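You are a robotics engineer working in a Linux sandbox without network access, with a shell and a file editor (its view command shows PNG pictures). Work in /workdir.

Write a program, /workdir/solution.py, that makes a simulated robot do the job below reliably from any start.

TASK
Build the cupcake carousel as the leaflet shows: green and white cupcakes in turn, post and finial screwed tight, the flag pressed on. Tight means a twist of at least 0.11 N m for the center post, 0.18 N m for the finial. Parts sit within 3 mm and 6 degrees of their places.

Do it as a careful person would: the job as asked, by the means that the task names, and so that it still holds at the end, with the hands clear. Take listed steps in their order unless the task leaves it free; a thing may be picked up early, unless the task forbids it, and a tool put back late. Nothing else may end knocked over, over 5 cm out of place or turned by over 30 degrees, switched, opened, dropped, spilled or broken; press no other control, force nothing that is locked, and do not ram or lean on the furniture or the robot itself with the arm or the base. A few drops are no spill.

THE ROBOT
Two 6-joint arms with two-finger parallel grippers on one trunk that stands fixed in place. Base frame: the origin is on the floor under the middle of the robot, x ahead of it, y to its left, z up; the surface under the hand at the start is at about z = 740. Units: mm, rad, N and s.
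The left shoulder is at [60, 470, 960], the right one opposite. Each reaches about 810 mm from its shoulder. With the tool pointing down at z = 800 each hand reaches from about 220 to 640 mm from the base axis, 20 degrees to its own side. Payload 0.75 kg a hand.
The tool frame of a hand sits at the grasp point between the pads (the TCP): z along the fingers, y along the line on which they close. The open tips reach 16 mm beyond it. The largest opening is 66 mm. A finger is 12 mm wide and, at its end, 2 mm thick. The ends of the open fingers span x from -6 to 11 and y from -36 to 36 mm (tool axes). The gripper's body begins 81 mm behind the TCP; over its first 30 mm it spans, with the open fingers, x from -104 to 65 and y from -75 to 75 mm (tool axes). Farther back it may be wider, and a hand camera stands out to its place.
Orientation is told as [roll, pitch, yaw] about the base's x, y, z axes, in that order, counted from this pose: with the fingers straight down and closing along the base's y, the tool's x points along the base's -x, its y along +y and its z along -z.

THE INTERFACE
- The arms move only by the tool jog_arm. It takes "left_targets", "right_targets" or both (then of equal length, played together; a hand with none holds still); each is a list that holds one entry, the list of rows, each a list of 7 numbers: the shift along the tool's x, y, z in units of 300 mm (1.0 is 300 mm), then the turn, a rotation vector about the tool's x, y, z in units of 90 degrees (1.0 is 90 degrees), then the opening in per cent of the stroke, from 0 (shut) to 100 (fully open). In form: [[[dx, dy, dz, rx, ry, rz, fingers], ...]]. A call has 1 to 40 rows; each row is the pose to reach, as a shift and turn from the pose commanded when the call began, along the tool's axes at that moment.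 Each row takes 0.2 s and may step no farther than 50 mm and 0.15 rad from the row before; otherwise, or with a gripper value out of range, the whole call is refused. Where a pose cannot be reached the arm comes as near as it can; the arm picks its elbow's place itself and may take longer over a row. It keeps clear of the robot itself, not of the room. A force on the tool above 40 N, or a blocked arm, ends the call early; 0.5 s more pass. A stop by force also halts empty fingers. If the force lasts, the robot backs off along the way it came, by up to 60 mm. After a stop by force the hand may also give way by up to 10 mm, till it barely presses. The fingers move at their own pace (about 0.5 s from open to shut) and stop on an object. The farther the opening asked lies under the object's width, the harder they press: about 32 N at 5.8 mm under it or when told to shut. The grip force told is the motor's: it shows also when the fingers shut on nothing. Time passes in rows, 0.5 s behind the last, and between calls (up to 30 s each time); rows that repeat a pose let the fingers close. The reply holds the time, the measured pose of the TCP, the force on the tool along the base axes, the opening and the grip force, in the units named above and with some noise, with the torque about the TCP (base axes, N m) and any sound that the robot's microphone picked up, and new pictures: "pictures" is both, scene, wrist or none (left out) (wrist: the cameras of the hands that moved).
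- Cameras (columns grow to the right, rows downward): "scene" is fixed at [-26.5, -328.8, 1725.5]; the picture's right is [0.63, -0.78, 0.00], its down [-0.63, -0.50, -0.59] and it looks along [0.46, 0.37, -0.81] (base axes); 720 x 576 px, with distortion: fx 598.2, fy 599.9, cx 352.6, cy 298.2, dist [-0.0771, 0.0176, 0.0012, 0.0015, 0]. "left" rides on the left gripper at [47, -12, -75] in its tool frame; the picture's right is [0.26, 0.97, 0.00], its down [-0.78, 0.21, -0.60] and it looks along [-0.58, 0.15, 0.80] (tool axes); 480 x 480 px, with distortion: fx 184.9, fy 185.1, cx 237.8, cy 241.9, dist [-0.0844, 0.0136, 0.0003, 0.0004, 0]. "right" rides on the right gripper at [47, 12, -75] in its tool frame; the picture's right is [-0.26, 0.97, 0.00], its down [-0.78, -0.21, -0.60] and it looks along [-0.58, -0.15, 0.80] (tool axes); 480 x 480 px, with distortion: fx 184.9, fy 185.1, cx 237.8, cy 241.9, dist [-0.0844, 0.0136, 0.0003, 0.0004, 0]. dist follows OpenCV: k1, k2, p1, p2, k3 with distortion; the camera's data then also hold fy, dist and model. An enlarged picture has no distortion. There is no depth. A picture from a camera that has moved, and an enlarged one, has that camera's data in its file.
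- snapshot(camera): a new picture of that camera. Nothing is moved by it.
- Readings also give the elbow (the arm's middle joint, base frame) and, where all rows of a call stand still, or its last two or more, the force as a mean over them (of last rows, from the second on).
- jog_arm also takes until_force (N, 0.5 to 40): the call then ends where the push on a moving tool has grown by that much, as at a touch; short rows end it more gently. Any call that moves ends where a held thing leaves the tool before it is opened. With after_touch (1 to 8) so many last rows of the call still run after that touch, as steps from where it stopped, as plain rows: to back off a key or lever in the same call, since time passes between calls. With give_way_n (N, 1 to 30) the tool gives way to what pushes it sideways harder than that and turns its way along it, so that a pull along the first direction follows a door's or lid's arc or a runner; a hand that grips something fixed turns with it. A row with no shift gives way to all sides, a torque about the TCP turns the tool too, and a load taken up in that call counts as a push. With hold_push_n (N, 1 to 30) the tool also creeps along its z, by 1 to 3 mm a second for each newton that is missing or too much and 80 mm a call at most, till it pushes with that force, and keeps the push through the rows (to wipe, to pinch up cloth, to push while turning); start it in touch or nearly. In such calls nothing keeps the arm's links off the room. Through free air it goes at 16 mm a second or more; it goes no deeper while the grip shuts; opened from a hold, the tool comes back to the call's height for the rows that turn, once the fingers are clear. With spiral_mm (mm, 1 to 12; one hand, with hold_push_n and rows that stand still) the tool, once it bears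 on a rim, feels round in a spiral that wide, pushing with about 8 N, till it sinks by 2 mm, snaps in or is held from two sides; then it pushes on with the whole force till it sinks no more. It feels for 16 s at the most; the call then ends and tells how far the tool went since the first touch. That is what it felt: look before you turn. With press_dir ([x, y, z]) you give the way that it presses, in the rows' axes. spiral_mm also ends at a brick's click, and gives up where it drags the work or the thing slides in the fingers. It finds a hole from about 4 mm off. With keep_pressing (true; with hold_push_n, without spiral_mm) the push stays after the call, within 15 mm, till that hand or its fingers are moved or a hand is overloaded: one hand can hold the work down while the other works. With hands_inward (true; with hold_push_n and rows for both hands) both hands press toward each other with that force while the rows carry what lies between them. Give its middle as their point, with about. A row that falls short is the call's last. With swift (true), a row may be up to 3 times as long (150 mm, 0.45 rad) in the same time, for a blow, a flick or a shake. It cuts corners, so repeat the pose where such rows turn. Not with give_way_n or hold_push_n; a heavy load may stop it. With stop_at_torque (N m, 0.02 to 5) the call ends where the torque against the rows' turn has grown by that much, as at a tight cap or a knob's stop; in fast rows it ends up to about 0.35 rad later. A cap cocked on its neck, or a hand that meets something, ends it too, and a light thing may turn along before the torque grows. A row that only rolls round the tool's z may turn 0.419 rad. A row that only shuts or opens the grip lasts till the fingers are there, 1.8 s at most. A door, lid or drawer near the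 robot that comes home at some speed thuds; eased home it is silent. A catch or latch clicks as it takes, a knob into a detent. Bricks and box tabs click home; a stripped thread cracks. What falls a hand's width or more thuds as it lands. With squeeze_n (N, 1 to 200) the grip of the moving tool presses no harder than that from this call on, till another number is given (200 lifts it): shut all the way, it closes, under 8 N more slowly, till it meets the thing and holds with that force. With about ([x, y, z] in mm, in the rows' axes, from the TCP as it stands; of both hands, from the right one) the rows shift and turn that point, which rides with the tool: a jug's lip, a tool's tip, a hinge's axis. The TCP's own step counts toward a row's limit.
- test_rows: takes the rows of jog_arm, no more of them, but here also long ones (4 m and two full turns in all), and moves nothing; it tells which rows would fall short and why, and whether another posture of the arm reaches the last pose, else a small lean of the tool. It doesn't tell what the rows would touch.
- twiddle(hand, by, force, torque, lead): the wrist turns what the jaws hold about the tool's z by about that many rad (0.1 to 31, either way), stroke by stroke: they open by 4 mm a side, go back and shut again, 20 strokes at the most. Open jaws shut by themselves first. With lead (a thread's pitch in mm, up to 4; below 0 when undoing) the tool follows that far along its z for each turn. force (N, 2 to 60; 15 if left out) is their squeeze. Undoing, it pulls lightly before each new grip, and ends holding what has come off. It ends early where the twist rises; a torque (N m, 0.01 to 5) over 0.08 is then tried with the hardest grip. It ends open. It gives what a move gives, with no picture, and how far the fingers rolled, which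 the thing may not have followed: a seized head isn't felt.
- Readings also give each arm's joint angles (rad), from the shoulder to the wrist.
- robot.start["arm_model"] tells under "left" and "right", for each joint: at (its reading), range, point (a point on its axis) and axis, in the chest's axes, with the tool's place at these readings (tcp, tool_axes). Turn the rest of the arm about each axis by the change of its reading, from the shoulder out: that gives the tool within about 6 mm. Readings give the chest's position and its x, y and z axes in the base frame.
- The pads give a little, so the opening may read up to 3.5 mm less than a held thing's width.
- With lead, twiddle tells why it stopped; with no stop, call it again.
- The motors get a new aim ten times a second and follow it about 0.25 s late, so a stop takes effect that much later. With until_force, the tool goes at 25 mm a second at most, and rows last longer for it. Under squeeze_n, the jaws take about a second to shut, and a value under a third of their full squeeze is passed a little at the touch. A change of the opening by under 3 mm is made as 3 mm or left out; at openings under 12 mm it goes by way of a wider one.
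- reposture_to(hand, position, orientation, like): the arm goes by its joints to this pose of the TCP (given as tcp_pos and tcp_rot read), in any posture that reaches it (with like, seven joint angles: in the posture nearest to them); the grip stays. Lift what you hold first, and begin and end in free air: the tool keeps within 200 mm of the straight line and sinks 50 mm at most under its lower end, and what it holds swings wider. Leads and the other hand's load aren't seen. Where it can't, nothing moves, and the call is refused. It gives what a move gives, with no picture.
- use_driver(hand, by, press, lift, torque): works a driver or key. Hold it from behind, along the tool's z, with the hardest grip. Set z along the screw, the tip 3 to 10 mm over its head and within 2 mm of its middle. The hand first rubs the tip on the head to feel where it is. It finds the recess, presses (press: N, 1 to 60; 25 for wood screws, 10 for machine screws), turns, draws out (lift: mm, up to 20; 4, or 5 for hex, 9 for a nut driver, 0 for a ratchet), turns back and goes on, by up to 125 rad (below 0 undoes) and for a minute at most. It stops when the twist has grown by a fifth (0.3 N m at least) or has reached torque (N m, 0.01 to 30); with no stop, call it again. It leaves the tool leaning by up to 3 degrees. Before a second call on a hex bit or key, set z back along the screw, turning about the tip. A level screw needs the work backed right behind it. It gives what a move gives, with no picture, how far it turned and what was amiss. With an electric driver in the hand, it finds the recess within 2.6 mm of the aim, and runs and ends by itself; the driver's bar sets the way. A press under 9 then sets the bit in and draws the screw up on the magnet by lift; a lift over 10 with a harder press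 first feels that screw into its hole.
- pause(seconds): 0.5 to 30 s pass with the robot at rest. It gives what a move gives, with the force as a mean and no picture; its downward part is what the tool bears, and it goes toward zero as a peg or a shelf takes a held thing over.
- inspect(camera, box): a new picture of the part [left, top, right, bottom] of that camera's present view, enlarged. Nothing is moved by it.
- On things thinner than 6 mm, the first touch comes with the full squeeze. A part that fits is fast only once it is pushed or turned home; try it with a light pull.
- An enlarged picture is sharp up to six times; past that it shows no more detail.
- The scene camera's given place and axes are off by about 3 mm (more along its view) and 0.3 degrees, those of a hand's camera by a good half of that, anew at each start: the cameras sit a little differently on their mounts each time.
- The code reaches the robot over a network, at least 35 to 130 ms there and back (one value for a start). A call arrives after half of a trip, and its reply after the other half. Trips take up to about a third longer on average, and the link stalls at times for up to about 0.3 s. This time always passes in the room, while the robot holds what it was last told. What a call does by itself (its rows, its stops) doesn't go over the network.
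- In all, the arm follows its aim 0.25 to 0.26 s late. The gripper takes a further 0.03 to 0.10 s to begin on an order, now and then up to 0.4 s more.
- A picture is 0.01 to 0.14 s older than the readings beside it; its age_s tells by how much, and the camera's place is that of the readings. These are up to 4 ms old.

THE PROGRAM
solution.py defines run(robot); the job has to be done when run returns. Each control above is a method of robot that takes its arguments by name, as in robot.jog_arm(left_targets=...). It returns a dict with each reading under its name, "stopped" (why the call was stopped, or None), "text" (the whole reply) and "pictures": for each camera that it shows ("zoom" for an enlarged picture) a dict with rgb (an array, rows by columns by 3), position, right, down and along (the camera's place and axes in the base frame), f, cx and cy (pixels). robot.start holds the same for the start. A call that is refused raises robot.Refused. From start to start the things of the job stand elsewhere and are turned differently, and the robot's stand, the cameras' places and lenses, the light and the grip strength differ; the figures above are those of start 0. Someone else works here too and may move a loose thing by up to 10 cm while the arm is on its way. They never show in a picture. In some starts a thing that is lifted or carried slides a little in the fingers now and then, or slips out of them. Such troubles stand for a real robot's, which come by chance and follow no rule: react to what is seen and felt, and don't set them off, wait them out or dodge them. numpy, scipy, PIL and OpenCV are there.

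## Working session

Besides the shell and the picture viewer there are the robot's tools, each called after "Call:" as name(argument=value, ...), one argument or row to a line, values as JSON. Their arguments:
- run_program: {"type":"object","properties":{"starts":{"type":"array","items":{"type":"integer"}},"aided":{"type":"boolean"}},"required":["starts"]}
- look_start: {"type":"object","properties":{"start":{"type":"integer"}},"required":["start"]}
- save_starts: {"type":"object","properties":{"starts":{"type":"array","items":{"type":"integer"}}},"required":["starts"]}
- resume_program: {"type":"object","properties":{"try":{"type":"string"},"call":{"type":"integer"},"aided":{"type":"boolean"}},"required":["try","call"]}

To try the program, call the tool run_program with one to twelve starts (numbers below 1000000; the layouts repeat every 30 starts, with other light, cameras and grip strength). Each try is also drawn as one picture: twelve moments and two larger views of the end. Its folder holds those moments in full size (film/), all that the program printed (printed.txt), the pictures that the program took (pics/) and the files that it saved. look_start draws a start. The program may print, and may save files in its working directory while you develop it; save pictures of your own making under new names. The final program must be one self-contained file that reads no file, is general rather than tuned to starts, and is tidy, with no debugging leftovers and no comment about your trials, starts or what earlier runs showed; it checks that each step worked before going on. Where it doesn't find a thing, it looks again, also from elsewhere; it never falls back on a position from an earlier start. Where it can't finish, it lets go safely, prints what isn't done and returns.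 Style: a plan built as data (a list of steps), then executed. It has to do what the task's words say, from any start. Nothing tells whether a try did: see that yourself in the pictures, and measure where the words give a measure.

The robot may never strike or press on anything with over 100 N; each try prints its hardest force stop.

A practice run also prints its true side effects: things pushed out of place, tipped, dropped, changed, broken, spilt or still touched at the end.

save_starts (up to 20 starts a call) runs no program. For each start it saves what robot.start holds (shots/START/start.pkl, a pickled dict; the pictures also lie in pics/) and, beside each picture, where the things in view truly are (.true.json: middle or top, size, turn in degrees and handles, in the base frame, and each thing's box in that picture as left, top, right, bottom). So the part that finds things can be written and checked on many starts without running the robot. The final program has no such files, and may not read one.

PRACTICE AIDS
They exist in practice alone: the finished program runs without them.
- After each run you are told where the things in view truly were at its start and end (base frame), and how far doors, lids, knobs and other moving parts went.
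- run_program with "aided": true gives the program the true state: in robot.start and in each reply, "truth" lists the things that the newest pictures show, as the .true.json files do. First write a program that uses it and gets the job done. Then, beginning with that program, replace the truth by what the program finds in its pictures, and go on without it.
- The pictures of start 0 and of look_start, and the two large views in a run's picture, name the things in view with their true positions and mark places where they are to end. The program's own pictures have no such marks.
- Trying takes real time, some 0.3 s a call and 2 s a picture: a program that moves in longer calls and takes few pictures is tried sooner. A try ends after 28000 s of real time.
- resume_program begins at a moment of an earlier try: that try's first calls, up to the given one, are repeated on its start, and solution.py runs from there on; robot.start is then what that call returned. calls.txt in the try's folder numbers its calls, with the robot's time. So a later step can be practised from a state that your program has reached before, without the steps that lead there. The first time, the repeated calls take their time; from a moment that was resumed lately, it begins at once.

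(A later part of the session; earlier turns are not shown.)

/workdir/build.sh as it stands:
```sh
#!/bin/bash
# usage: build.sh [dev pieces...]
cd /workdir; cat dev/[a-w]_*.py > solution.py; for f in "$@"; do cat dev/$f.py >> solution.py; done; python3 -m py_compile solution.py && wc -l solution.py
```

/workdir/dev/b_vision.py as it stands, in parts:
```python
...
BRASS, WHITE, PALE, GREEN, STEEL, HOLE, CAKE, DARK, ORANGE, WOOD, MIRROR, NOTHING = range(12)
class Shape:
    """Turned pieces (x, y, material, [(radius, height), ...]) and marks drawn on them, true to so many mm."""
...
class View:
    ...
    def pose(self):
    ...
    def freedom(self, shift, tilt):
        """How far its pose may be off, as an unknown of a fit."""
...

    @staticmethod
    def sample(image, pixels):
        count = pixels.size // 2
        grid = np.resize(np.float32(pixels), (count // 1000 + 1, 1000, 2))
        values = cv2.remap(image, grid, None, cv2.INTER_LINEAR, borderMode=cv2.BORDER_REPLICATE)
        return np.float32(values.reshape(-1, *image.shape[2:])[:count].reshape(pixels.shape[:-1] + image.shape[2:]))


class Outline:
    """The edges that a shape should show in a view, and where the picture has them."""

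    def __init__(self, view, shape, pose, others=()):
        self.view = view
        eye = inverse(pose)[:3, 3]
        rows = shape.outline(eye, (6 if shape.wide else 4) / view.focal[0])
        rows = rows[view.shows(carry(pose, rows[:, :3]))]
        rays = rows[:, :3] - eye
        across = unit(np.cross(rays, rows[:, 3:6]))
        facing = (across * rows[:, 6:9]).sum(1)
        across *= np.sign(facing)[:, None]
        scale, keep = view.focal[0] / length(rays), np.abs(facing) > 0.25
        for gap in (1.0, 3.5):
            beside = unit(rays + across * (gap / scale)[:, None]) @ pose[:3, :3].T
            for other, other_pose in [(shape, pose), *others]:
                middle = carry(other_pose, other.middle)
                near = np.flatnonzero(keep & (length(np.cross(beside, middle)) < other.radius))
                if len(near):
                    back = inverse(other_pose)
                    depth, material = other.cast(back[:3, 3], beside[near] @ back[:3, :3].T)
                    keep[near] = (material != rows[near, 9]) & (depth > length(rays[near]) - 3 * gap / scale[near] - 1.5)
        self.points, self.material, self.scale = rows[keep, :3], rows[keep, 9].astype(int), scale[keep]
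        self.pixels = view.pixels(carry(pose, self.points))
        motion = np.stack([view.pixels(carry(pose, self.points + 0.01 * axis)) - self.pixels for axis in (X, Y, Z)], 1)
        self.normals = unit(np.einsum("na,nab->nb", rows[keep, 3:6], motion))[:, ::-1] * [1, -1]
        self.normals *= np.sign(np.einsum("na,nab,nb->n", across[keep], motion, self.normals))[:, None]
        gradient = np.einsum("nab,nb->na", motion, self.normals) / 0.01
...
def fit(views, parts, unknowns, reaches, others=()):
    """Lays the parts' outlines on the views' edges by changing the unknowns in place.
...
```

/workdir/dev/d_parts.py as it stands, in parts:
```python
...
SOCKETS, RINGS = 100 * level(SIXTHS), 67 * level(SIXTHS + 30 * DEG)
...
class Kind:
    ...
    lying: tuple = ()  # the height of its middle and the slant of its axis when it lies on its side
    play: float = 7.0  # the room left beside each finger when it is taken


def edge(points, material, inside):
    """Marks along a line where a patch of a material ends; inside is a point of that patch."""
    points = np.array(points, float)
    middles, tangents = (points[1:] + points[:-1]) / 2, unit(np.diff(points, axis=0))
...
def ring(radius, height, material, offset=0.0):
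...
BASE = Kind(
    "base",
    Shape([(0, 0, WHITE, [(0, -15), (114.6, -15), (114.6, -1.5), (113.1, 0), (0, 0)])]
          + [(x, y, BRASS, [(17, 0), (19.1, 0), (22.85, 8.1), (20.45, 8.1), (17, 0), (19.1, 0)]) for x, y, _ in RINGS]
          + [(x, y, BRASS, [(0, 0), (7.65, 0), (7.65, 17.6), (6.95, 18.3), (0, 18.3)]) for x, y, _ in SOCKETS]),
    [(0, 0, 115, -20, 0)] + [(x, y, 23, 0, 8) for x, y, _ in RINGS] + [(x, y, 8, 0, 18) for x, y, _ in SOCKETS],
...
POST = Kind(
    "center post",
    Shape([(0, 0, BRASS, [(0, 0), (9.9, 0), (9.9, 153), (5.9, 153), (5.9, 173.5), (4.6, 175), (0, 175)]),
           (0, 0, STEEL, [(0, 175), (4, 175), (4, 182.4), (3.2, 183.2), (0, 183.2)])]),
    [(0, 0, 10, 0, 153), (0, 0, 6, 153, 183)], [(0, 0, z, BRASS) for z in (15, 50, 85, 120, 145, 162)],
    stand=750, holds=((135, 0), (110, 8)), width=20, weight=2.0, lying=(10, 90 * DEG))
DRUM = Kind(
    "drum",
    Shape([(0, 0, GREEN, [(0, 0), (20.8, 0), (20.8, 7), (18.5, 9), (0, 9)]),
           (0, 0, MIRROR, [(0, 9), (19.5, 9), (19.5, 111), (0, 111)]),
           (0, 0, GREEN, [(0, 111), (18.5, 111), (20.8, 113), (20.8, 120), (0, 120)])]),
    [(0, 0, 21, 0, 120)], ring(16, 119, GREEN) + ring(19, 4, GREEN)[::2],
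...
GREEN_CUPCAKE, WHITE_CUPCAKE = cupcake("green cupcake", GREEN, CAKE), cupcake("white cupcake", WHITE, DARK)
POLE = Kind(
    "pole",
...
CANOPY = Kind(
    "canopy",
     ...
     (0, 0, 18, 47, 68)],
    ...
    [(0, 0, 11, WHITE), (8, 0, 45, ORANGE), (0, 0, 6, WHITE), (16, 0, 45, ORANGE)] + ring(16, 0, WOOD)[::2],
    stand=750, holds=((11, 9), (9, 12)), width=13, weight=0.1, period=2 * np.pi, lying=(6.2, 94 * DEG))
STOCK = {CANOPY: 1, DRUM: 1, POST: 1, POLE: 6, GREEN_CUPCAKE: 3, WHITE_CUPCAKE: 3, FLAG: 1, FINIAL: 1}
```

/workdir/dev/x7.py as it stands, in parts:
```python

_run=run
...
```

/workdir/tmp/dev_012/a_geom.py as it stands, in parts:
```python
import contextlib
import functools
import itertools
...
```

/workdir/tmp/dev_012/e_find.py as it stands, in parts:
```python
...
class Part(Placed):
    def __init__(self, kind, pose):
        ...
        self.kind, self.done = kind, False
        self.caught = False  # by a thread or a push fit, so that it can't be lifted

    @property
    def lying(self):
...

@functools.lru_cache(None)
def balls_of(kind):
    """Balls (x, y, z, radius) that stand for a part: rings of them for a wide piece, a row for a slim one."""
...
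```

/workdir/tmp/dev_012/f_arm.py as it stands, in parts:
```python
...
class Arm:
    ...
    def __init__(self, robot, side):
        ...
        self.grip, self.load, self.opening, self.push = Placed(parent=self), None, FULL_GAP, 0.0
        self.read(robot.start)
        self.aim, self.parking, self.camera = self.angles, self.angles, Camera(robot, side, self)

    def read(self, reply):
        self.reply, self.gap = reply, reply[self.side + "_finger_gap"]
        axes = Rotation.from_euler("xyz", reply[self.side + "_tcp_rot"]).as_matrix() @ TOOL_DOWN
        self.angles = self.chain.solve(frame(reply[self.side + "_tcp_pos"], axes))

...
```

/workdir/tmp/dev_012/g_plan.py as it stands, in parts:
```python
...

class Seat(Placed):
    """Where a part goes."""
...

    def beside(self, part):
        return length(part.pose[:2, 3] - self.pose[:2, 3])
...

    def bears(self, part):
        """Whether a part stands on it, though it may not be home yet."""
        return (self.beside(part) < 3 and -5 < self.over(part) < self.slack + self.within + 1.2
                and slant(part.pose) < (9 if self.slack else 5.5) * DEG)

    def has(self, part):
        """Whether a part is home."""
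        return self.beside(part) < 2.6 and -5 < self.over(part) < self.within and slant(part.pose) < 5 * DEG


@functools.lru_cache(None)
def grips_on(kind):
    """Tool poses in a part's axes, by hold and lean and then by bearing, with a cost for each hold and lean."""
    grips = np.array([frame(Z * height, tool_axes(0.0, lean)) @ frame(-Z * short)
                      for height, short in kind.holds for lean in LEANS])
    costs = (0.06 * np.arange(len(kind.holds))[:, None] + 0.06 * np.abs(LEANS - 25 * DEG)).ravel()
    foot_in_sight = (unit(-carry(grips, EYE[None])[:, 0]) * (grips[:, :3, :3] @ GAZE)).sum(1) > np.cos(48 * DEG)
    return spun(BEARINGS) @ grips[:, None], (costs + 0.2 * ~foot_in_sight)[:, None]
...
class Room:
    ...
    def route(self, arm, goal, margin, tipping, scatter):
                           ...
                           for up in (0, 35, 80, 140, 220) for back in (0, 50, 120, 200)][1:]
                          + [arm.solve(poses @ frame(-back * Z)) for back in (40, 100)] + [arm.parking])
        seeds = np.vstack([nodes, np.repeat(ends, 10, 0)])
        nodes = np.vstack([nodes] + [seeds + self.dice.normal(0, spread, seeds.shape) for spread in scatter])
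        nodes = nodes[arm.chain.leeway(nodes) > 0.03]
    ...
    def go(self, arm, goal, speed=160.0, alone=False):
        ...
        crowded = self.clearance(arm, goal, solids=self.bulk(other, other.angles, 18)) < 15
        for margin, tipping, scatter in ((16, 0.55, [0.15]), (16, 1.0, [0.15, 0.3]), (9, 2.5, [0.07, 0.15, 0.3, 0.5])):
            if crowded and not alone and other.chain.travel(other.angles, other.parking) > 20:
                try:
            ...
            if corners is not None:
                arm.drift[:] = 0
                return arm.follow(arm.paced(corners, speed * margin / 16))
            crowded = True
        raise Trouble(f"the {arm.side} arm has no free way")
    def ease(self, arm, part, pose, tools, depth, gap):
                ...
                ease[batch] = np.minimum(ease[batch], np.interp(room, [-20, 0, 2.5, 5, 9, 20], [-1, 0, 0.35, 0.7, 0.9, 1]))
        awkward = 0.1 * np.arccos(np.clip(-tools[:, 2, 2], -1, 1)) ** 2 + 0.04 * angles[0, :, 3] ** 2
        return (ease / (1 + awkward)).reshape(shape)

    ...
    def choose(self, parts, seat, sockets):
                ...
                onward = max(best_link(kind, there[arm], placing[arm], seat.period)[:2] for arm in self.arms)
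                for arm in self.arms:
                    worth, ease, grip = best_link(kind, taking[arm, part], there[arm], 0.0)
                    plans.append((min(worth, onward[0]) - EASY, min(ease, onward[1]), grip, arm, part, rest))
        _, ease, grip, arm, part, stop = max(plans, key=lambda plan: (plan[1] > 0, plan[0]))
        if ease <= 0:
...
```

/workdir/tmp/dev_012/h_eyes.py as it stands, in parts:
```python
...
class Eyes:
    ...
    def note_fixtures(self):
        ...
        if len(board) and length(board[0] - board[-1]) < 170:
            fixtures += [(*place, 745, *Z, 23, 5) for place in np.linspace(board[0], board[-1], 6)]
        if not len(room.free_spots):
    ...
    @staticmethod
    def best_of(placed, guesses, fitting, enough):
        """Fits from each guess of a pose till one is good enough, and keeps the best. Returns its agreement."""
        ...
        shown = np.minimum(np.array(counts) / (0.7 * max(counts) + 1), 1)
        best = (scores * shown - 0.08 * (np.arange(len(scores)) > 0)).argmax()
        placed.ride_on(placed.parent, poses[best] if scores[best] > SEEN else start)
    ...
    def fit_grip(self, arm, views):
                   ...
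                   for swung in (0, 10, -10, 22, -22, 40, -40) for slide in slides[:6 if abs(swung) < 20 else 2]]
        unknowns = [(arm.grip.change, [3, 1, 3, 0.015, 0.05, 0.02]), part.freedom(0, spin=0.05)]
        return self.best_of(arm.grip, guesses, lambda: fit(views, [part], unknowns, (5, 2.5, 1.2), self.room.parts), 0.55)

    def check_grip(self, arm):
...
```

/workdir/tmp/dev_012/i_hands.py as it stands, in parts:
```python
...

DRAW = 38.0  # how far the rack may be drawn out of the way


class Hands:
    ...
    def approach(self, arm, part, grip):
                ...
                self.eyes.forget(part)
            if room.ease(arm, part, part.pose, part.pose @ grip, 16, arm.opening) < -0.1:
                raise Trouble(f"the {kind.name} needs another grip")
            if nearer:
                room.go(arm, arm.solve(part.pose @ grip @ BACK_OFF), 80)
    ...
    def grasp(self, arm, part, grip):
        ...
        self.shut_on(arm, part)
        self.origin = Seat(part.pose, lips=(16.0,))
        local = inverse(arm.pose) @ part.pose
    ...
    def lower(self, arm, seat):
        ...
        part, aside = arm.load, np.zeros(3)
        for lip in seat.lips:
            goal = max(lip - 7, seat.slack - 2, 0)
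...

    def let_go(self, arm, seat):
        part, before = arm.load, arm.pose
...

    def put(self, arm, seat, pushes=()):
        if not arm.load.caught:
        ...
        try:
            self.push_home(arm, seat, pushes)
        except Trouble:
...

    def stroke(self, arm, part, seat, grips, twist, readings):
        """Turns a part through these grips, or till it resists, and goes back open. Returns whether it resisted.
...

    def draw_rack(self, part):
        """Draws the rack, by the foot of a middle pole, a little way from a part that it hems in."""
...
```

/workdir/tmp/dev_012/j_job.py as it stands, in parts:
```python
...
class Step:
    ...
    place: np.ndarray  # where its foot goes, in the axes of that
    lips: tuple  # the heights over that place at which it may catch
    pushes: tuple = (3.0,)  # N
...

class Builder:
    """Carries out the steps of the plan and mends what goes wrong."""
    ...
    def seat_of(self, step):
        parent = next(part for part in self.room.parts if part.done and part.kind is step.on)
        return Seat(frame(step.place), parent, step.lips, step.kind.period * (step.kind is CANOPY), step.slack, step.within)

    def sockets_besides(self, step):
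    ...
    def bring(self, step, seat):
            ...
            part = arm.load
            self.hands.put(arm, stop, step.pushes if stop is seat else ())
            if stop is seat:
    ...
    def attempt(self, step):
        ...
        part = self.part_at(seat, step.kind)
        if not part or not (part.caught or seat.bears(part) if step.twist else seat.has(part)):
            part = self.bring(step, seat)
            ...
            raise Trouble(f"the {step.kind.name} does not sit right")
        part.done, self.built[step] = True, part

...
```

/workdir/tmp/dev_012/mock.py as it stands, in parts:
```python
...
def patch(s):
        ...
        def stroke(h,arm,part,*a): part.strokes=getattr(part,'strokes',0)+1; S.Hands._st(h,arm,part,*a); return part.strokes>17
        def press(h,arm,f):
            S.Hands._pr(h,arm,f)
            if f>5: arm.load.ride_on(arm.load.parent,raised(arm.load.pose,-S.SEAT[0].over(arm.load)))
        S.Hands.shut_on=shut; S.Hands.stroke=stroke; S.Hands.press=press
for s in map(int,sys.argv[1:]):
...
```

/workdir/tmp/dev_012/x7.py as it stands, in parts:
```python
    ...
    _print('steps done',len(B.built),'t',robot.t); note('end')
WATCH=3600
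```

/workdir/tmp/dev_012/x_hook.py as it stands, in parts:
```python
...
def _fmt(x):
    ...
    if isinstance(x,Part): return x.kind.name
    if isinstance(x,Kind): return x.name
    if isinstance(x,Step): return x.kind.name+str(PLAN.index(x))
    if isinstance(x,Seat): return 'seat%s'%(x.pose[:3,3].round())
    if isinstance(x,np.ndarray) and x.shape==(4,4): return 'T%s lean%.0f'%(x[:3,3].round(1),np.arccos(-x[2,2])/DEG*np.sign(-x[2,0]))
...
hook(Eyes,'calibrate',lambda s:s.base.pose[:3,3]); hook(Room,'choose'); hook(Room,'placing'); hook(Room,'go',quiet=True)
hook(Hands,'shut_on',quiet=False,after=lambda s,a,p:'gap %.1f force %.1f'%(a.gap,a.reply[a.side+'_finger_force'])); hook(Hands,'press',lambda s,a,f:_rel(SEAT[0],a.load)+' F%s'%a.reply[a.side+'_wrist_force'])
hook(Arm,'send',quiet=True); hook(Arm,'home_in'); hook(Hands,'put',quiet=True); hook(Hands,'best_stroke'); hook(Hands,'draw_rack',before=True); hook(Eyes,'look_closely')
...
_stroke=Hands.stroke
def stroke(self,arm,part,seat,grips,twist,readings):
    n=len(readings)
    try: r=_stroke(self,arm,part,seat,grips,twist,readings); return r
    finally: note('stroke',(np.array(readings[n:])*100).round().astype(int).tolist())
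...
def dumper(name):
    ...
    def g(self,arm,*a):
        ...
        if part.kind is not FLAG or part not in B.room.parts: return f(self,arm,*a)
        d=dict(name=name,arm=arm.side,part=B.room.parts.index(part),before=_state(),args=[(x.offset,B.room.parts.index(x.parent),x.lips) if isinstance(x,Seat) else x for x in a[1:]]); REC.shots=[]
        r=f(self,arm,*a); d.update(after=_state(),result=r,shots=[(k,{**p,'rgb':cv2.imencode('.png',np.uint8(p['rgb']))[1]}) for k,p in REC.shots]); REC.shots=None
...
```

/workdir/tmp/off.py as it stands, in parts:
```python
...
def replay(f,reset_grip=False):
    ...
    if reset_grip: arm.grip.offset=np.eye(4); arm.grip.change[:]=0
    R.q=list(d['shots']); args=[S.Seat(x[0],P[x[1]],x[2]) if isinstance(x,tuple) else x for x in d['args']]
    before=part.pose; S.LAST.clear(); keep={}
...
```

```bash
cd /workdir && python3 - <<'E'
import sys; sys.path.insert(0,'tmp')
from lg import load
import glob
seen=set()
for d in sorted(glob.glob('runs/012_start*')):
  L=load(d); last=None
  for r in L:
    for t in r['rep'].get('truth') or []:
        if 'flag' in t['name'] or 'penn' in t['name']:
            k=(tuple(t['centre']),)
            if k!=last: print(d[5:],r['n'],{a:b for a,b in t.items() if a not in('box','name')})
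            last=k
E
```

```text
012_start14 41 {'centre': [419.0, -281.0, 780.0], 'size': [44.0, 13.0, 60.0], 'yaw': 11.0, 'tilt': 0, 'foot_top_z': [750.0, 810.0]}
012_start5 37 {'centre': [379.0, -241.0, 780.0], 'size': [44.0, 13.0, 60.0], 'yaw': -2.0, 'tilt': 0, 'foot_top_z': [750.0, 810.0]}
012_start5 674 {'centre': [348.0, 1.0, 744.0], 'size': [44.0, 13.0, 60.0], 'yaw': -58.0, 'tilt': 96, 'foot_top_z': [733.0, 755.0]}
012_start7 43 {'centre': [347.0, -182.0, 780.0], 'size': [44.0, 13.0, 60.0], 'yaw': -8.0, 'tilt': 0, 'foot_top_z': [750.0, 810.0]}
012_start7 659 {'centre': [347.0, -182.0, 781.0], 'size': [44.0, 13.0, 60.0], 'yaw': -7.0, 'tilt': 1, 'foot_top_z': [750.0, 811.0]}
012_start7 660 {'centre': [346.0, -181.0, 812.0], 'size': [44.0, 13.0, 60.0], 'yaw': -7.0, 'tilt': 1, 'foot_top_z': [781.0, 842.0]}
012_start7 662 {'centre': [509.0, 164.0, 1014.0], 'size': [44.0, 13.0, 60.0], 'yaw': 46.0, 'tilt': 1, 'foot_top_z': [984.0, 1045.0]}
012_start7 667 {'centre': [508.0, 161.0, 1008.0], 'size': [44.0, 13.0, 60.0], 'yaw': 46.0, 'tilt': 1, 'foot_top_z': [978.0, 1038.0]}
012_start7 668 {'centre': [508.0, 161.0, 1007.0], 'size': [44.0, 13.0, 60.0], 'yaw': 46.0, 'tilt': 1, 'foot_top_z': [977.0, 1038.0]}
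012_start7 669 {'centre': [508.0, 160.0, 1008.0], 'size': [44.0, 13.0, 60.0], 'yaw': 46.0, 'tilt': 0, 'foot_top_z': [978.0, 1038.0]}
012_start7 670 {'centre': [507.0, 161.0, 1007.0], 'size': [44.0, 13.0, 60.0], 'yaw': 46.0, 'tilt': 1, 'foot_top_z': [977.0, 1037.0]}
012_start7 671 {'centre': [508.0, 160.0, 1000.0], 'size': [44.0, 13.0, 60.0], 'yaw': 47.0, 'tilt': 3, 'foot_top_z': [969.0, 1030.0]}
012_start7 672 {'centre': [508.0, 161.0, 1004.0], 'size': [44.0, 13.0, 60.0], 'yaw': 47.0, 'tilt': 3, 'foot_top_z': [973.0, 1035.0]}
012_start7 676 {'centre': [507.0, 161.0, 1006.0], 'size': [44.0, 13.0, 60.0], 'yaw': 47.0, 'tilt': 1, 'foot_top_z': [976.0, 1037.0]}
012_start7 677 {'centre': [507.0, 161.0, 1005.0], 'size': [44.0, 13.0, 60.0], 'yaw': 47.0, 'tilt': 1, 'foot_top_z': [975.0, 1036.0]}
012_start7 678 {'centre': [507.0, 161.0, 998.0], 'size': [44.0, 13.0, 60.0], 'yaw': 47.0, 'tilt': 1, 'foot_top_z': [968.0, 1028.0]}
012_start7 679 {'centre': [506.0, 162.0, 993.0], 'size': [44.0, 13.0, 60.0], 'yaw': 48.0, 'tilt': 1, 'foot_top_z': [962.0, 1023.0]}
012_start7 680 {'centre': [505.0, 162.0, 993.0], 'size': [44.0, 13.0, 60.0], 'yaw': 49.0, 'tilt': 1, 'foot_top_z': [962.0, 1023.0]}
```

```bash
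cd /workdir && python3 - <<'E'
import sys; sys.path.insert(0,'tmp')
from ed import sub,cut
cut('d_parts','''    Shape([(0, 0, PALE,''','''    stand=750, holds=((11, 9)''','''    Shape([(0, 0, PALE, [(0, 0), (6.5, 0), (6.5, 15), (2.15, 18), (2.15, 54.4), (3, 56.9), (1, 60), (0, 60)])],
          np.vstack([edge(np.linspace((3, 0, z), (37.5, 0, 43), 35), ORANGE, (14, 0, 43)) for z in (33.2, 52.8)]),
          roughness=0.35),
    [(0, 0, 6.5, 0, 17), (0, 0, 3, 17, 60), (10, 0, 5, 35, 52), (20, 0, 5, 38, 49), (32, 0, 5, 41, 46)],
    [(0, 0, 11, WHITE), (8, 0, 43, ORANGE), (0, 0, 6, WHITE), (16, 0, 43, ORANGE)] + ring(16, 0, WOOD)[::2],
''')
E
./build.sh x_watch x_log x_hook x7; timeout 500 python3 tmp/off.py 012 check_grip | tail -1;  timeout 500 python3 tmp/off.py 012 check_seat | cut -c1-60 | paste - - ; timeout 500 python3 tmp/off.py 012 check_part | paste - -
```

```text
2036 solution.py
[0.65 2.2 ]
start0/s0598 0.67 (0.60) off[-1.1  0.5 19.5] tilt[-0.2 -2.1]	start0/s0605 0.65 (0.65) off[0.1 0.5 1.9] tilt[-0.1 -0.7] he
start0/s0610 0.66 (0.59) off[-0.3  0.1  1.9] tilt[ 0.1 -0.3]	start1/s0723 0.60 (0.47) off[ 1.7 -0.3 22.4] tilt[-1.3 -0.6]
start1/s0731 0.48 (0.41) off[-0.6  0.3  6.4] tilt[ 0.2 -0.5]	start1/s0736 0.50 (0.39) off[-1.   0.4  1.8] tilt[-0.1  0.1]
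start1/s0741 0.62 (0.48) off[-1.4  1.   1.8] tilt[ 0.6 -0.8]	start1/s0746 0.57 (0.56) off[-0.3  0.1  1.8] tilt[-0.8  0.6]
start13/s0680 0.82 (0.81) off[ 1.2  4.1 21.6] tilt[-3.5 -1. 	start13/s0687 0.82 (0.85) off[0.4 0.2 2.7] tilt[-1.9 -0.2] h
start13/s0692 0.80 (0.79) off[0.6 0.5 5.4] tilt[-1.1  0. ] h	start13/s0697 0.83 (0.82) off[ 0.3 -0.1  2.4] tilt[-0.7  0. 
start13/s0702 0.82 (0.81) off[0.2 0.3 1.2] tilt[-1.2 -0.3] h	start13/s0707 0.64 (0.58) off[0.1 0.3 1.4] tilt[0. 0.] 
start14/s0736 0.57 (0.53) off[ 2.3  3.6 23.5] tilt[-1.8 -0.5	start14/s0743 0.62 (0.62) off[-0.1 -0.3  2.4] tilt[-0.7 -0. 
start14/s0748 0.60 (0.61) off[ 0.5 -0.2  2.3] tilt[-0.5 -0.5	start14/s0753 0.61 (0.59) off[0.5 0.2 2.4] tilt[-0.  -0.1] h
start14/s0758 0.57 (0.56) off[0.5 0.2 5.3] tilt[-0.1 -0.2] h	start14/s0763 0.53 (0.50) off[ 0.4 -0.   2. ] tilt[-0.4 -0. 
start16/s0631 0.64 (0.62) off[-0.4  0.7 23.5] tilt[-0.3 -0.5	start16/s0639 0.56 (0.56) off[-0.4  0.1  2.6] tilt[-0.6 -1.2
start16/s0644 0.70 (0.58) off[0.  0.9 1.8] tilt[0.2 0.3] 	start19/s0719 0.67 (0.65) off[ 0.5 -0.3 25.7] tilt[-0.2  0.2
start19/s0726 0.60 (0.59) off[-0.6 -0.4  1.8] tilt[-0.8 -0. 	start19/s0731 0.63 (0.58) off[-0.1 -0.2  1.8] tilt[-0.   0.3
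start3/s0637 0.59 (0.55) off[ 1.7  2.2 24.1] tilt[-0.9 -1.2]	start3/s0646 0.60 (0.57) off[-0.2 -0.2  1.8] tilt[-0.1 -0.3]
start3/s0651 0.60 (0.56) off[-0.3 -0.2  1.7] tilt[-0.  -0.4]	start3/s0656 0.59 (0.53) off[-0.2 -0.2  1.8] tilt[-0.1 -0.4]
start3/s0661 0.58 (0.55) off[-0.3 -0.2  1.7] tilt[ 0.  -0.3]	start3/s0666 0.60 (0.56) off[-0.4 -0.1  2. ] tilt[0.  0.2] 
start5/s0719 0.50 (0.56) off[-0.7 -1.1 21.1] tilt[-0.4 -1.4]	start5/s0729 0.56 (0.54) off[-0.1  0.4  1.8] tilt[-0.7 -1.1]
start5/s0734 0.51 (0.44) off[0.1 0.1 1.6] tilt[-0.2 -0. ] 	start7/s0666 0.75 (0.68) off[ 2.7  2.4 24. ] tilt[ 1.2 -0.2]
start7/s0675 0.71 (0.68) off[ 0.5 -1.3 14.1] tilt[2.6 0.1] h	start7/s0683 0.68 (0.65) off[-0.6 -0.   2.1] tilt[0.6 0.3] h
start7/s0688 0.65 (0.58) off[-0.5  0.2  1.7] tilt[-0.1  0. ]	start9/s0755 0.64 (0.40) off[ 0.7  0.1 26.6] tilt[-0.3 -1. ]
start9/s0765 0.61 (0.33) off[-0.   0.4  3. ] tilt[0.4 0.4] h	start9/s0770 0.63 (0.57) off[-0.2 -0.4  1.8] tilt[-0.1  0.4]
start9/s0775 0.56 (0.49) off[-0.3 -0.1  1.5] tilt[0.1 0.4] 	
start0/s0578 0.87 (0.81) [ 0.5 -0.7  0.8]	start0/s0581 0.87 (0.77) [ 0.2 -0.   0.3]
start1/s0711 0.44 (0.46) [-0.  -1.1  0.2]	start1/s0713 0.51 (0.43) [0.7 0.4 0.1]
start13/s0666 0.69 (0.72) [ 0.9 -0.3 -0.5]	start13/s0668 0.66 (0.73) [-0.2 -0.2 -0.4]
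start14/s0721 0.48 (0.48) [ 1.1 -0.7 -0.1]	start14/s0723 0.43 (0.44) [-0.2  0.1 -0.4]
start16/s0614 0.57 (0.64) [ 1.2 -0.9  0.1]	start16/s0616 0.46 (0.52) [ 0.6 -0.2  0.4]
start19/s0704 0.51 (0.51) [ 2.   0.7 -0. ]	start19/s0706 0.62 (0.66) [ 0.2  0.5 -0.2]
start3/s0624 0.44 (0.53) [ 2.7  1.9 -0.7]	start3/s0626 0.54 (0.54) [ 0.3 -0.  -0.8]
start5/s0635 0.63 (0.67) [-0.6  1.1  0.2]	start5/s0637 0.56 (0.60) [-0.2  0.1  0.4]
start5/s0651 0.61 (0.58) [8.1 6.4 0.1]	start5/s0653 0.68 (0.52) [1.2 2.4 1.6]
start5/s0683 0.96 (0.89) [0.3 0.6 2.7]	start5/s0685 0.93 (0.86) [0.5 1.1 1.5]
start5/s0687 0.93 (0.85) [1.7 1.8 3.5]	start5/s0704 0.93 (0.78) [1.  1.3 2.7]
start5/s0707 0.95 (0.79) [-1.2  4.   3.5]	start5/s0709 0.96 (0.77) [-0.3  0.2  3.2]
start7/s0655 0.87 (0.74) [ 1.  -0.2 -0.3]	start7/s0657 0.87 (0.77) [-0.4  0.5 -0.1]
start9/s0603 0.58 (0.66) [ 1.  -0.5  0. ]	start9/s0605 0.54 (0.62) [0.2 0.2 0.1]
start9/s0620 0.47 (0.42) [ 5.2 12.   0. ]	start9/s0622 0.73 (0.69) [0.9 1.4 0.5]
start9/s0654 0.18 (0.17) [0. 0. 0.]	start9/s0657 0.28 (0.39) [0. 0. 0.]
start9/s0660 0.20 (0.19) [0. 0. 0.]	start9/s0661 0.03 (0.05) [0. 0. 0.]
start9/s0685 0.07 (0.07) [0. 0. 0.]	start9/s0688 0.27 (0.30) [0. 0. 0.]
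start9/s0691 0.20 (0.19) [0. 0. 0.]	start9/s0692 0.00 (0.01) [0. 0. 0.]
start9/s0716 0.95 (0.87) [1.5 1.2 1.3]	start9/s0718 0.93 (0.84) [-0.2  1.8  2. ]
start9/s0720 0.92 (0.85) [0.1 2.4 3. ]	start9/s0740 0.91 (0.80) [6.  3.3 3.1]
start9/s0743 0.87 (0.87) [-1.2 -1.1  0.6]	start9/s0745 0.91 (0.88) [-0.4 -0.1  0.3]
```

```bash
cd /workdir && python3 - <<'E'
import sys; sys.path.insert(0,'tmp')
from ed import sub,cut
# --- parts
sub('d_parts',"holds=((11, 9), (9, 12)), width=13","holds=((12, 8), (9, 12)), width=13")
sub('d_parts','''    play: float = 7.0  # the room left beside each finger when it is taken
''','''    play: float = 7.0  # the room left beside each finger when it is taken

    @property
    def slender(self):
        return self.solids[0][2] < 0.15 * max(top for *_, top in self.solids)
''')
sub('e_find','''        self.caught = False  # by a thread or a push fit, so that it can't be lifted
''','''        self.caught = False  # by a thread or a push fit, so that it can't be lifted
        self.fast = False  # screwed tight or snapped on
''')
# --- arm
sub('f_arm','''        self.read(robot.start)
''','''        self.heard, self.trail = "", collections.deque(maxlen=24)
        self.read(robot.start)
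''')
sub('f_arm','''        self.reply, self.gap = reply, reply[self.side + "_finger_gap"]
''','''        self.reply, self.gap = reply, reply[self.side + "_finger_gap"]
        self.heard += str(reply.get("heard") or "")
''')
sub('a_geom','import contextlib\n','import collections\nimport contextlib\n')
# --- planning
cut('g_plan','class Seat(Placed):','    def beside','''@dataclass(frozen=True)
class Fitting:
    """How a part goes onto its seat."""
    lips: tuple = (4.0,)  # the heights over the seat at which it may catch
    pushes: tuple = ()  # N, one after the other till it is home
    period: float = 0.0  # the turn that maps the seat on itself
    slack: float = 0.0  # how high it stands till it is screwed or snapped on
    within: float = 2.2  # how high it may seem to stand when it is home
    twist: float = 0.0  # N m that it is screwed on with
    snaps: bool = False


class Seat(Placed):
    """Where a part goes."""

    def __init__(self, offset, parent=None, fitting=Fitting()):
        super().__init__(offset, parent)
        self.fitting, self.depth, self.slack, self.period = fitting, fitting.lips[0], fitting.slack, fitting.period

''')
cut('g_plan','    def bears(self, part):','@functools.lru_cache(None)\ndef grips_on','''    def bears(self, part):
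        """Whether a part stands on it, though it may not be home yet."""
        return (self.beside(part) < 3 and -5 < self.over(part) < self.slack + self.fitting.within + 1.2
                and slant(part.pose) < (9 if self.slack else 5.5) * DEG)

    def has(self, part):
        """Whether a part is all the way down on it."""
        return self.beside(part) < 2.6 and -5 < self.over(part) < self.fitting.within and slant(part.pose) < 5 * DEG

    def keeps(self, part):
        """Whether a part is home and, if it has to be, fast."""
        return part.fast if self.slack else self.has(part)


''')
sub('g_plan','''    costs = (0.06 * np.arange(len(kind.holds))[:, None] + 0.06 * np.abs(LEANS - 25 * DEG)).ravel()
''','''    costs = np.array([0.06 * rank + 0.12 * (short > 10.5) + 0.06 * np.abs(LEANS - 25 * DEG)
                      for rank, (_, short) in enumerate(kind.holds)]).ravel()
''')
sub('g_plan','''                          + [arm.solve(poses @ frame(-back * Z)) for back in (40, 100)] + [arm.parking])
        seeds = np.vstack([nodes, np.repeat(ends, 10, 0)])
        nodes = np.vstack([nodes] + [''','''                          + [arm.solve(poses @ frame(-back * Z)) for back in (40, 100)] + [arm.parking])
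        seeds = np.vstack([nodes, np.repeat(ends, 10, 0)])
        nodes = np.vstack([nodes, *arm.trail] + [''')
sub('g_plan','''        for margin, tipping, scatter in ((16, 0.55, [0.15]), (16, 1.0, [0.15, 0.3]), (9, 2.5, [0.07, 0.15, 0.3, 0.5])):
''','''        for margin, tipping, scatter in ((16, 0.55, [0.15]), (16, 1.0, [0.15, 0.3]), *[(9, 2.5, [0.07, 0.15, 0.3, 0.5])] * 3):
''')
sub('g_plan','''                arm.drift[:] = 0
''','''                arm.drift[:] = 0
                arm.trail.extend(corners)
''')
sub('g_plan','''        awkward = 0.1 * np.arccos(np.clip(-tools[:, 2, 2], -1, 1)) ** 2 + 0.04 * angles[0, :, 3] ** 2
''','''        awkward = (0.1 + 0.2 * part.kind.shape.wide) * np.arccos(np.clip(-tools[:, 2, 2], -1, 1)) ** 2
        awkward += 0.04 * angles[0, :, 3] ** 2
''')
sub('g_plan','''                for arm in self.arms:
                    worth, ease, grip = best_link(kind, taking[arm, part], there[arm], 0.0)
                    plans.append((min(worth, onward[0]) - EASY, min(ease, onward[1]), grip, arm, part, rest))
''','''                detour = EASY + 0.4 * (kind.slender and not rest.parent and slant(rest.pose) < 0.1)
                for arm in self.arms:
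                    worth, ease, grip = best_link(kind, taking[arm, part], there[arm], 0.0)
                    plans.append((min(worth, onward[0]) - detour, min(ease, onward[1]), grip, arm, part, rest))
''')
# --- eyes
sub('h_eyes','fixtures += [(*place, 745, *Z, 23, 5) for','fixtures += [(*place, 742, *Z, 23, 5) for')
sub('h_eyes','def best_of(placed, guesses, fitting, enough):','def best_of(placed, guesses, fitting, enough, doubt=0.08):')
sub('h_eyes','best = (scores * shown - 0.08 * (np.arange(len(scores)) > 0)).argmax()','best = (scores * shown - doubt * (np.arange(len(scores)) > 0)).argmax()')
sub('h_eyes','''        unknowns = [(arm.grip.change, [3, 1, 3, 0.015, 0.05, 0.02]), part.freedom(0, spin=0.05)]
        return self.best_of(arm.grip, guesses, lambda: fit(views, [part], unknowns, (5, 2.5, 1.2), self.room.parts), 0.55)
''','''        unknowns = [(arm.grip.change, [2, 0.7, 2, 0.012, 0.04, 0.015]), part.freedom(0, spin=0.05)]
        return self.best_of(arm.grip, guesses, lambda: fit(views, [part], unknowns, (5, 2.5, 1.2), self.room.parts), 0.55, 0.14)
''')
# --- hands
sub('i_hands','''            if room.ease(arm, part, part.pose, part.pose @ grip, 16, arm.opening) < -0.1:
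                raise Trouble(f"the {kind.name} needs another grip")
''','''            grips = grip @ frame(rotation=about(1, np.array([0, 5, -5]) * DEG))
            ease = room.ease(arm, part, part.pose, part.pose @ grips, 16, arm.opening)
            if ease.max() < -0.1:
                raise Trouble(f"the {kind.name} needs another grip")
            grip = grips[0 if ease[0] > 0 else ease.argmax()]
''')
sub('i_hands','self.origin = Seat(part.pose, lips=(16.0,))','self.origin = Seat(part.pose, fitting=Fitting((16.0,)))')
sub('i_hands','for lip in seat.lips:','for lip in seat.fitting.lips:')
cut('i_hands','    @staticmethod\n    def press(arm, force):','    def let_go','''    @staticmethod
    def press(arm, forces, enough=lambda: False):
        """Pushes down where the hand stands with each of these forces in turn, till it is enough."""
        angles = arm.solve(raised(arm.pose, -1.2))
        with contextlib.suppress(Lost):
            for force in forces:
                rising = np.linspace(arm.push, force, int(abs(force - arm.push) / 5) + 2)[1:]
                arm.follow([angles] * len(rising), rising, rest=1 + (force > 10))
                if enough():
                    break

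    def snap_on(self, arm, seat):
        """Presses the held part harder and harder till it is heard to snap on."""
        part, arm.heard = arm.load, ""
        part.caught = True
        self.press(arm, SNAPPING, lambda: "snap" in arm.heard)
        self.press(arm, [4.0])
        part.fast = "snap" in arm.heard
        self.look_at_seat(arm, seat)
        part.caught = part.fast or seat.bears(part)

    def push_home(self, arm, seat):
        """Pushes the held part harder by turns till it is home. Takes it out again if it sits badly."""
        part, fitting = arm.load, seat.fitting
        for push in fitting.pushes:
            self.press(arm, [push])
            self.look_at_seat(arm, seat)
            if seat.has(part):
                break
        if fitting.snaps and (seat.bears(part) or part.caught):
            self.snap_on(arm, seat)
        if fitting.pushes and not (seat.bears(part) or part.caught):
            self.withdraw(arm, seat)

''')
sub('i_hands','''DRAW = 38.0  # how far the rack may be drawn out of the way
''','''DRAW = 38.0  # how far the rack may be drawn out of the way
SNAPPING = (14.0, 22.0, 30.0, 38.0, 46.0, 54.0)  # N; the joints' friction takes about a third of it
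''')
sub('i_hands','def put(self, arm, seat, pushes=()):','def put(self, arm, seat):')
sub('i_hands','self.push_home(arm, seat, pushes)','self.push_home(arm, seat)')
cut('i_hands','    def stroke(self','    def draw_rack','''    def stroke(self, arm, part, seat, grips, readings):
        """Turns a part through these grips, or till it resists, and goes back open. Returns whether it resisted.

        The torque read while it runs freely is the joints' friction; what is read beyond that is the twist.
        """
        tools = raised(seat.pose @ spun(seat.spin(part)), seat.over(part)) @ grips
        way, twists, reached, resists = arm.solve(tools), [], 0, False
        piece = len(way) // 2 if seat.over(part) > 3.5 else 2
        arm.home_in(tools[0], within=1.3, tries=2)
        self.shut_on(arm, part)
        try:
            while reached < len(way) - 1 and not resists:
                reached += piece
                arm.follow(way[reached - piece + 1:reached + 1], 3.0)
                readings.append(arm.reply[arm.side + "_ft_torque"][2])
                twists.append(readings[-1] - min(np.median(readings), 0.09))
                resists = twists[-1] > 1.45 * seat.fitting.twist or len(twists) > 3 and min(twists[-4:]) > 0.1
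            if resists:
                arm.follow([arm.angles], 3.0)
        finally:
            arm.set_fingers(part.kind.width + 2 * part.kind.play)
        arm.follow(arm.paced(way[reached::-1], 190))
        return resists

    def screw(self, part, seat):
        """Runs a part down its thread till it is home and has resisted two strokes in a row."""
        arm, grips = self.best_stroke(part)
        self.eyes.post_watcher(arm, arm.solve(part.pose @ grips[::4]), seat.pose[:3, 3])
        self.approach(arm, part, grips[0])
        self.eyes.check_seat(arm, part, seat)
        readings, resisted = [], 0
        for _ in range(14):
            for _ in range(48 // len(grips) + 1):
                resisted = resisted + 1 if self.stroke(arm, part, seat, grips, readings) else 0
                if resisted:
                    break
            if self.eyes.check_seat(arm, part, seat)[1] < SEEN:
                raise Lost("the base is not where it was")
            part.caught |= seat.over(part) < seat.slack - 2.5 and seat.bears(part)
            part.fast = resisted >= 2 and seat.has(part)
            if part.fast or resisted > 3 or not (seat.bears(part) or part.caught):
                break
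        arm.line_to(arm.pose @ BACK_OFF)

''')
# --- job
cut('j_job','    lips: tuple','class Builder','''    fitting: Fitting


PLAN = [
    Step(POST, BASE, 0 * Z, Fitting((10.0,), (3.0,), slack=5.5, twist=0.11)),
    Step(DRUM, BASE, 0 * Z, Fitting((183.0, 153.0), (3.0,))),
    *(Step((GREEN_CUPCAKE, WHITE_CUPCAKE)[ring % 2], BASE, RINGS[ring], Fitting((8.0,), (1.0,), within=1.7))
      for ring in (0, 5, 1, 4, 2, 3)),
    *(Step(POLE, BASE, SOCKETS[socket] + 2 * Z, Fitting((16.0,), (3.0, 6.0))) for socket in (0, 1, 5, 2, 4, 3)),
    Step(CANOPY, BASE, 106 * Z, Fitting((30.0, 16.0), (3.0,), period=CANOPY.period)),
    Step(FINIAL, POST, 174.3 * Z, Fitting((9.0,), (3.0,), slack=8.4, twist=0.18)),
    Step(FLAG, FINIAL, 27 * Z, Fitting((10.0,), (4.0,), slack=2.0, snaps=True)),
]


''')
sub('j_job','''        return Seat(frame(step.place), parent, step.lips, step.kind.period * (step.kind is CANOPY), step.slack, step.within)
''','''        return Seat(frame(step.place), parent, step.fitting)
''')
sub('j_job','self.hands.put(arm, stop, step.pushes if stop is seat else ())','self.hands.put(arm, stop)')
cut('j_job','''        if not part or not (part.caught or seat.bears(part) if step.twist''','''        part.done, self.built''','''        if not part or not (part.caught or seat.bears(part) if step.fitting.twist else seat.keeps(part)):
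            part = self.bring(step, seat)
        if step.fitting.twist and (part.caught or seat.bears(part)):
            self.hands.screw(part, seat)
        if not seat.keeps(part):
            raise Trouble(f"the {step.kind.name} is not home")
''')
# --- dev
sub('x_hook','def stroke(self,arm,part,seat,grips,twist,readings):','def stroke(self,arm,part,seat,grips,readings):')
sub('x_hook','_stroke(self,arm,part,seat,grips,twist,readings)','_stroke(self,arm,part,seat,grips,readings)')
sub('x_hook',"hook(Hands,'press',lambda s,a,f:_rel(SEAT[0],a.load)+' F%s'%a.reply[a.side+'_wrist_force'])","hook(Hands,'press',lambda s,a,f,e=0:_rel(SEAT[0],a.load)+' push%.0f F%s %s'%(a.push,a.reply[a.side+'_wrist_force'],a.heard))")
sub('x_hook',"(x.offset,B.room.parts.index(x.parent),x.lips)","(x.offset,B.room.parts.index(x.parent),x.fitting.lips)")
sub('x_hook',"    if isinstance(x,Kind): return x.name\n","    if isinstance(x,Kind): return x.name\n    if callable(x): return ''\n")
sub('mock','''        def press(h,arm,f):
            S.Hands._pr(h,arm,f)
            if f>5: arm.load.ride_on(arm.load.parent,raised(arm.load.pose,-S.SEAT[0].over(arm.load)))
''','''        def press(h,arm,f,*e):
            S.Hands._pr(h,arm,f,*e)
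            if max(f)>10: arm.heard+='snap'; arm.load.ride_on(arm.load.parent,raised(arm.load.pose,-S.SEAT[0].over(arm.load)))
''')
E
sed -i 's/S.Seat(x\[0\],P\[x\[1\]\],x\[2\])/S.Seat(x[0],P[x[1]],S.Fitting(x[2]))/' tmp/off.py
H=4 tmp/mk.sh 0 1 5 9 13 16
```

```text
0 cpu 29 sim 1355 calls 706 /workdir/tmp
1 cpu 43 sim 1167 calls 614 /workdir/tmp
[312 560s r15 c16] PRINT Trying again: no hand can bring a white cupcake to its place.
[312 560s r15 c16] >> draw_rack white cupcake
[320 577s r15 c16] draw_rack white cupcake -> True 
5 cpu 33 sim 1225 calls 646 /workdir/tmp
[342 629s r16 c16] PRINT Trying again: no hand can bring a white cupcake to its place.
[342 629s r16 c16] >> draw_rack white cupcake
[350 646s r16 c16] draw_rack white cupcake -> True 
9 cpu 35 sim 1242 calls 644 /workdir/tmp
13 cpu 35 sim 1221 calls 639 /workdir/tm
16 cpu 35 sim 1434 calls 723 /workdir/tm
```

```bash
cd /workdir && sed -i 's/WATCH=3600/WATCH=4800/' dev/x7.py && ./build.sh x_watch x_log x_hook x7
```

```text
2074 solution.py
```

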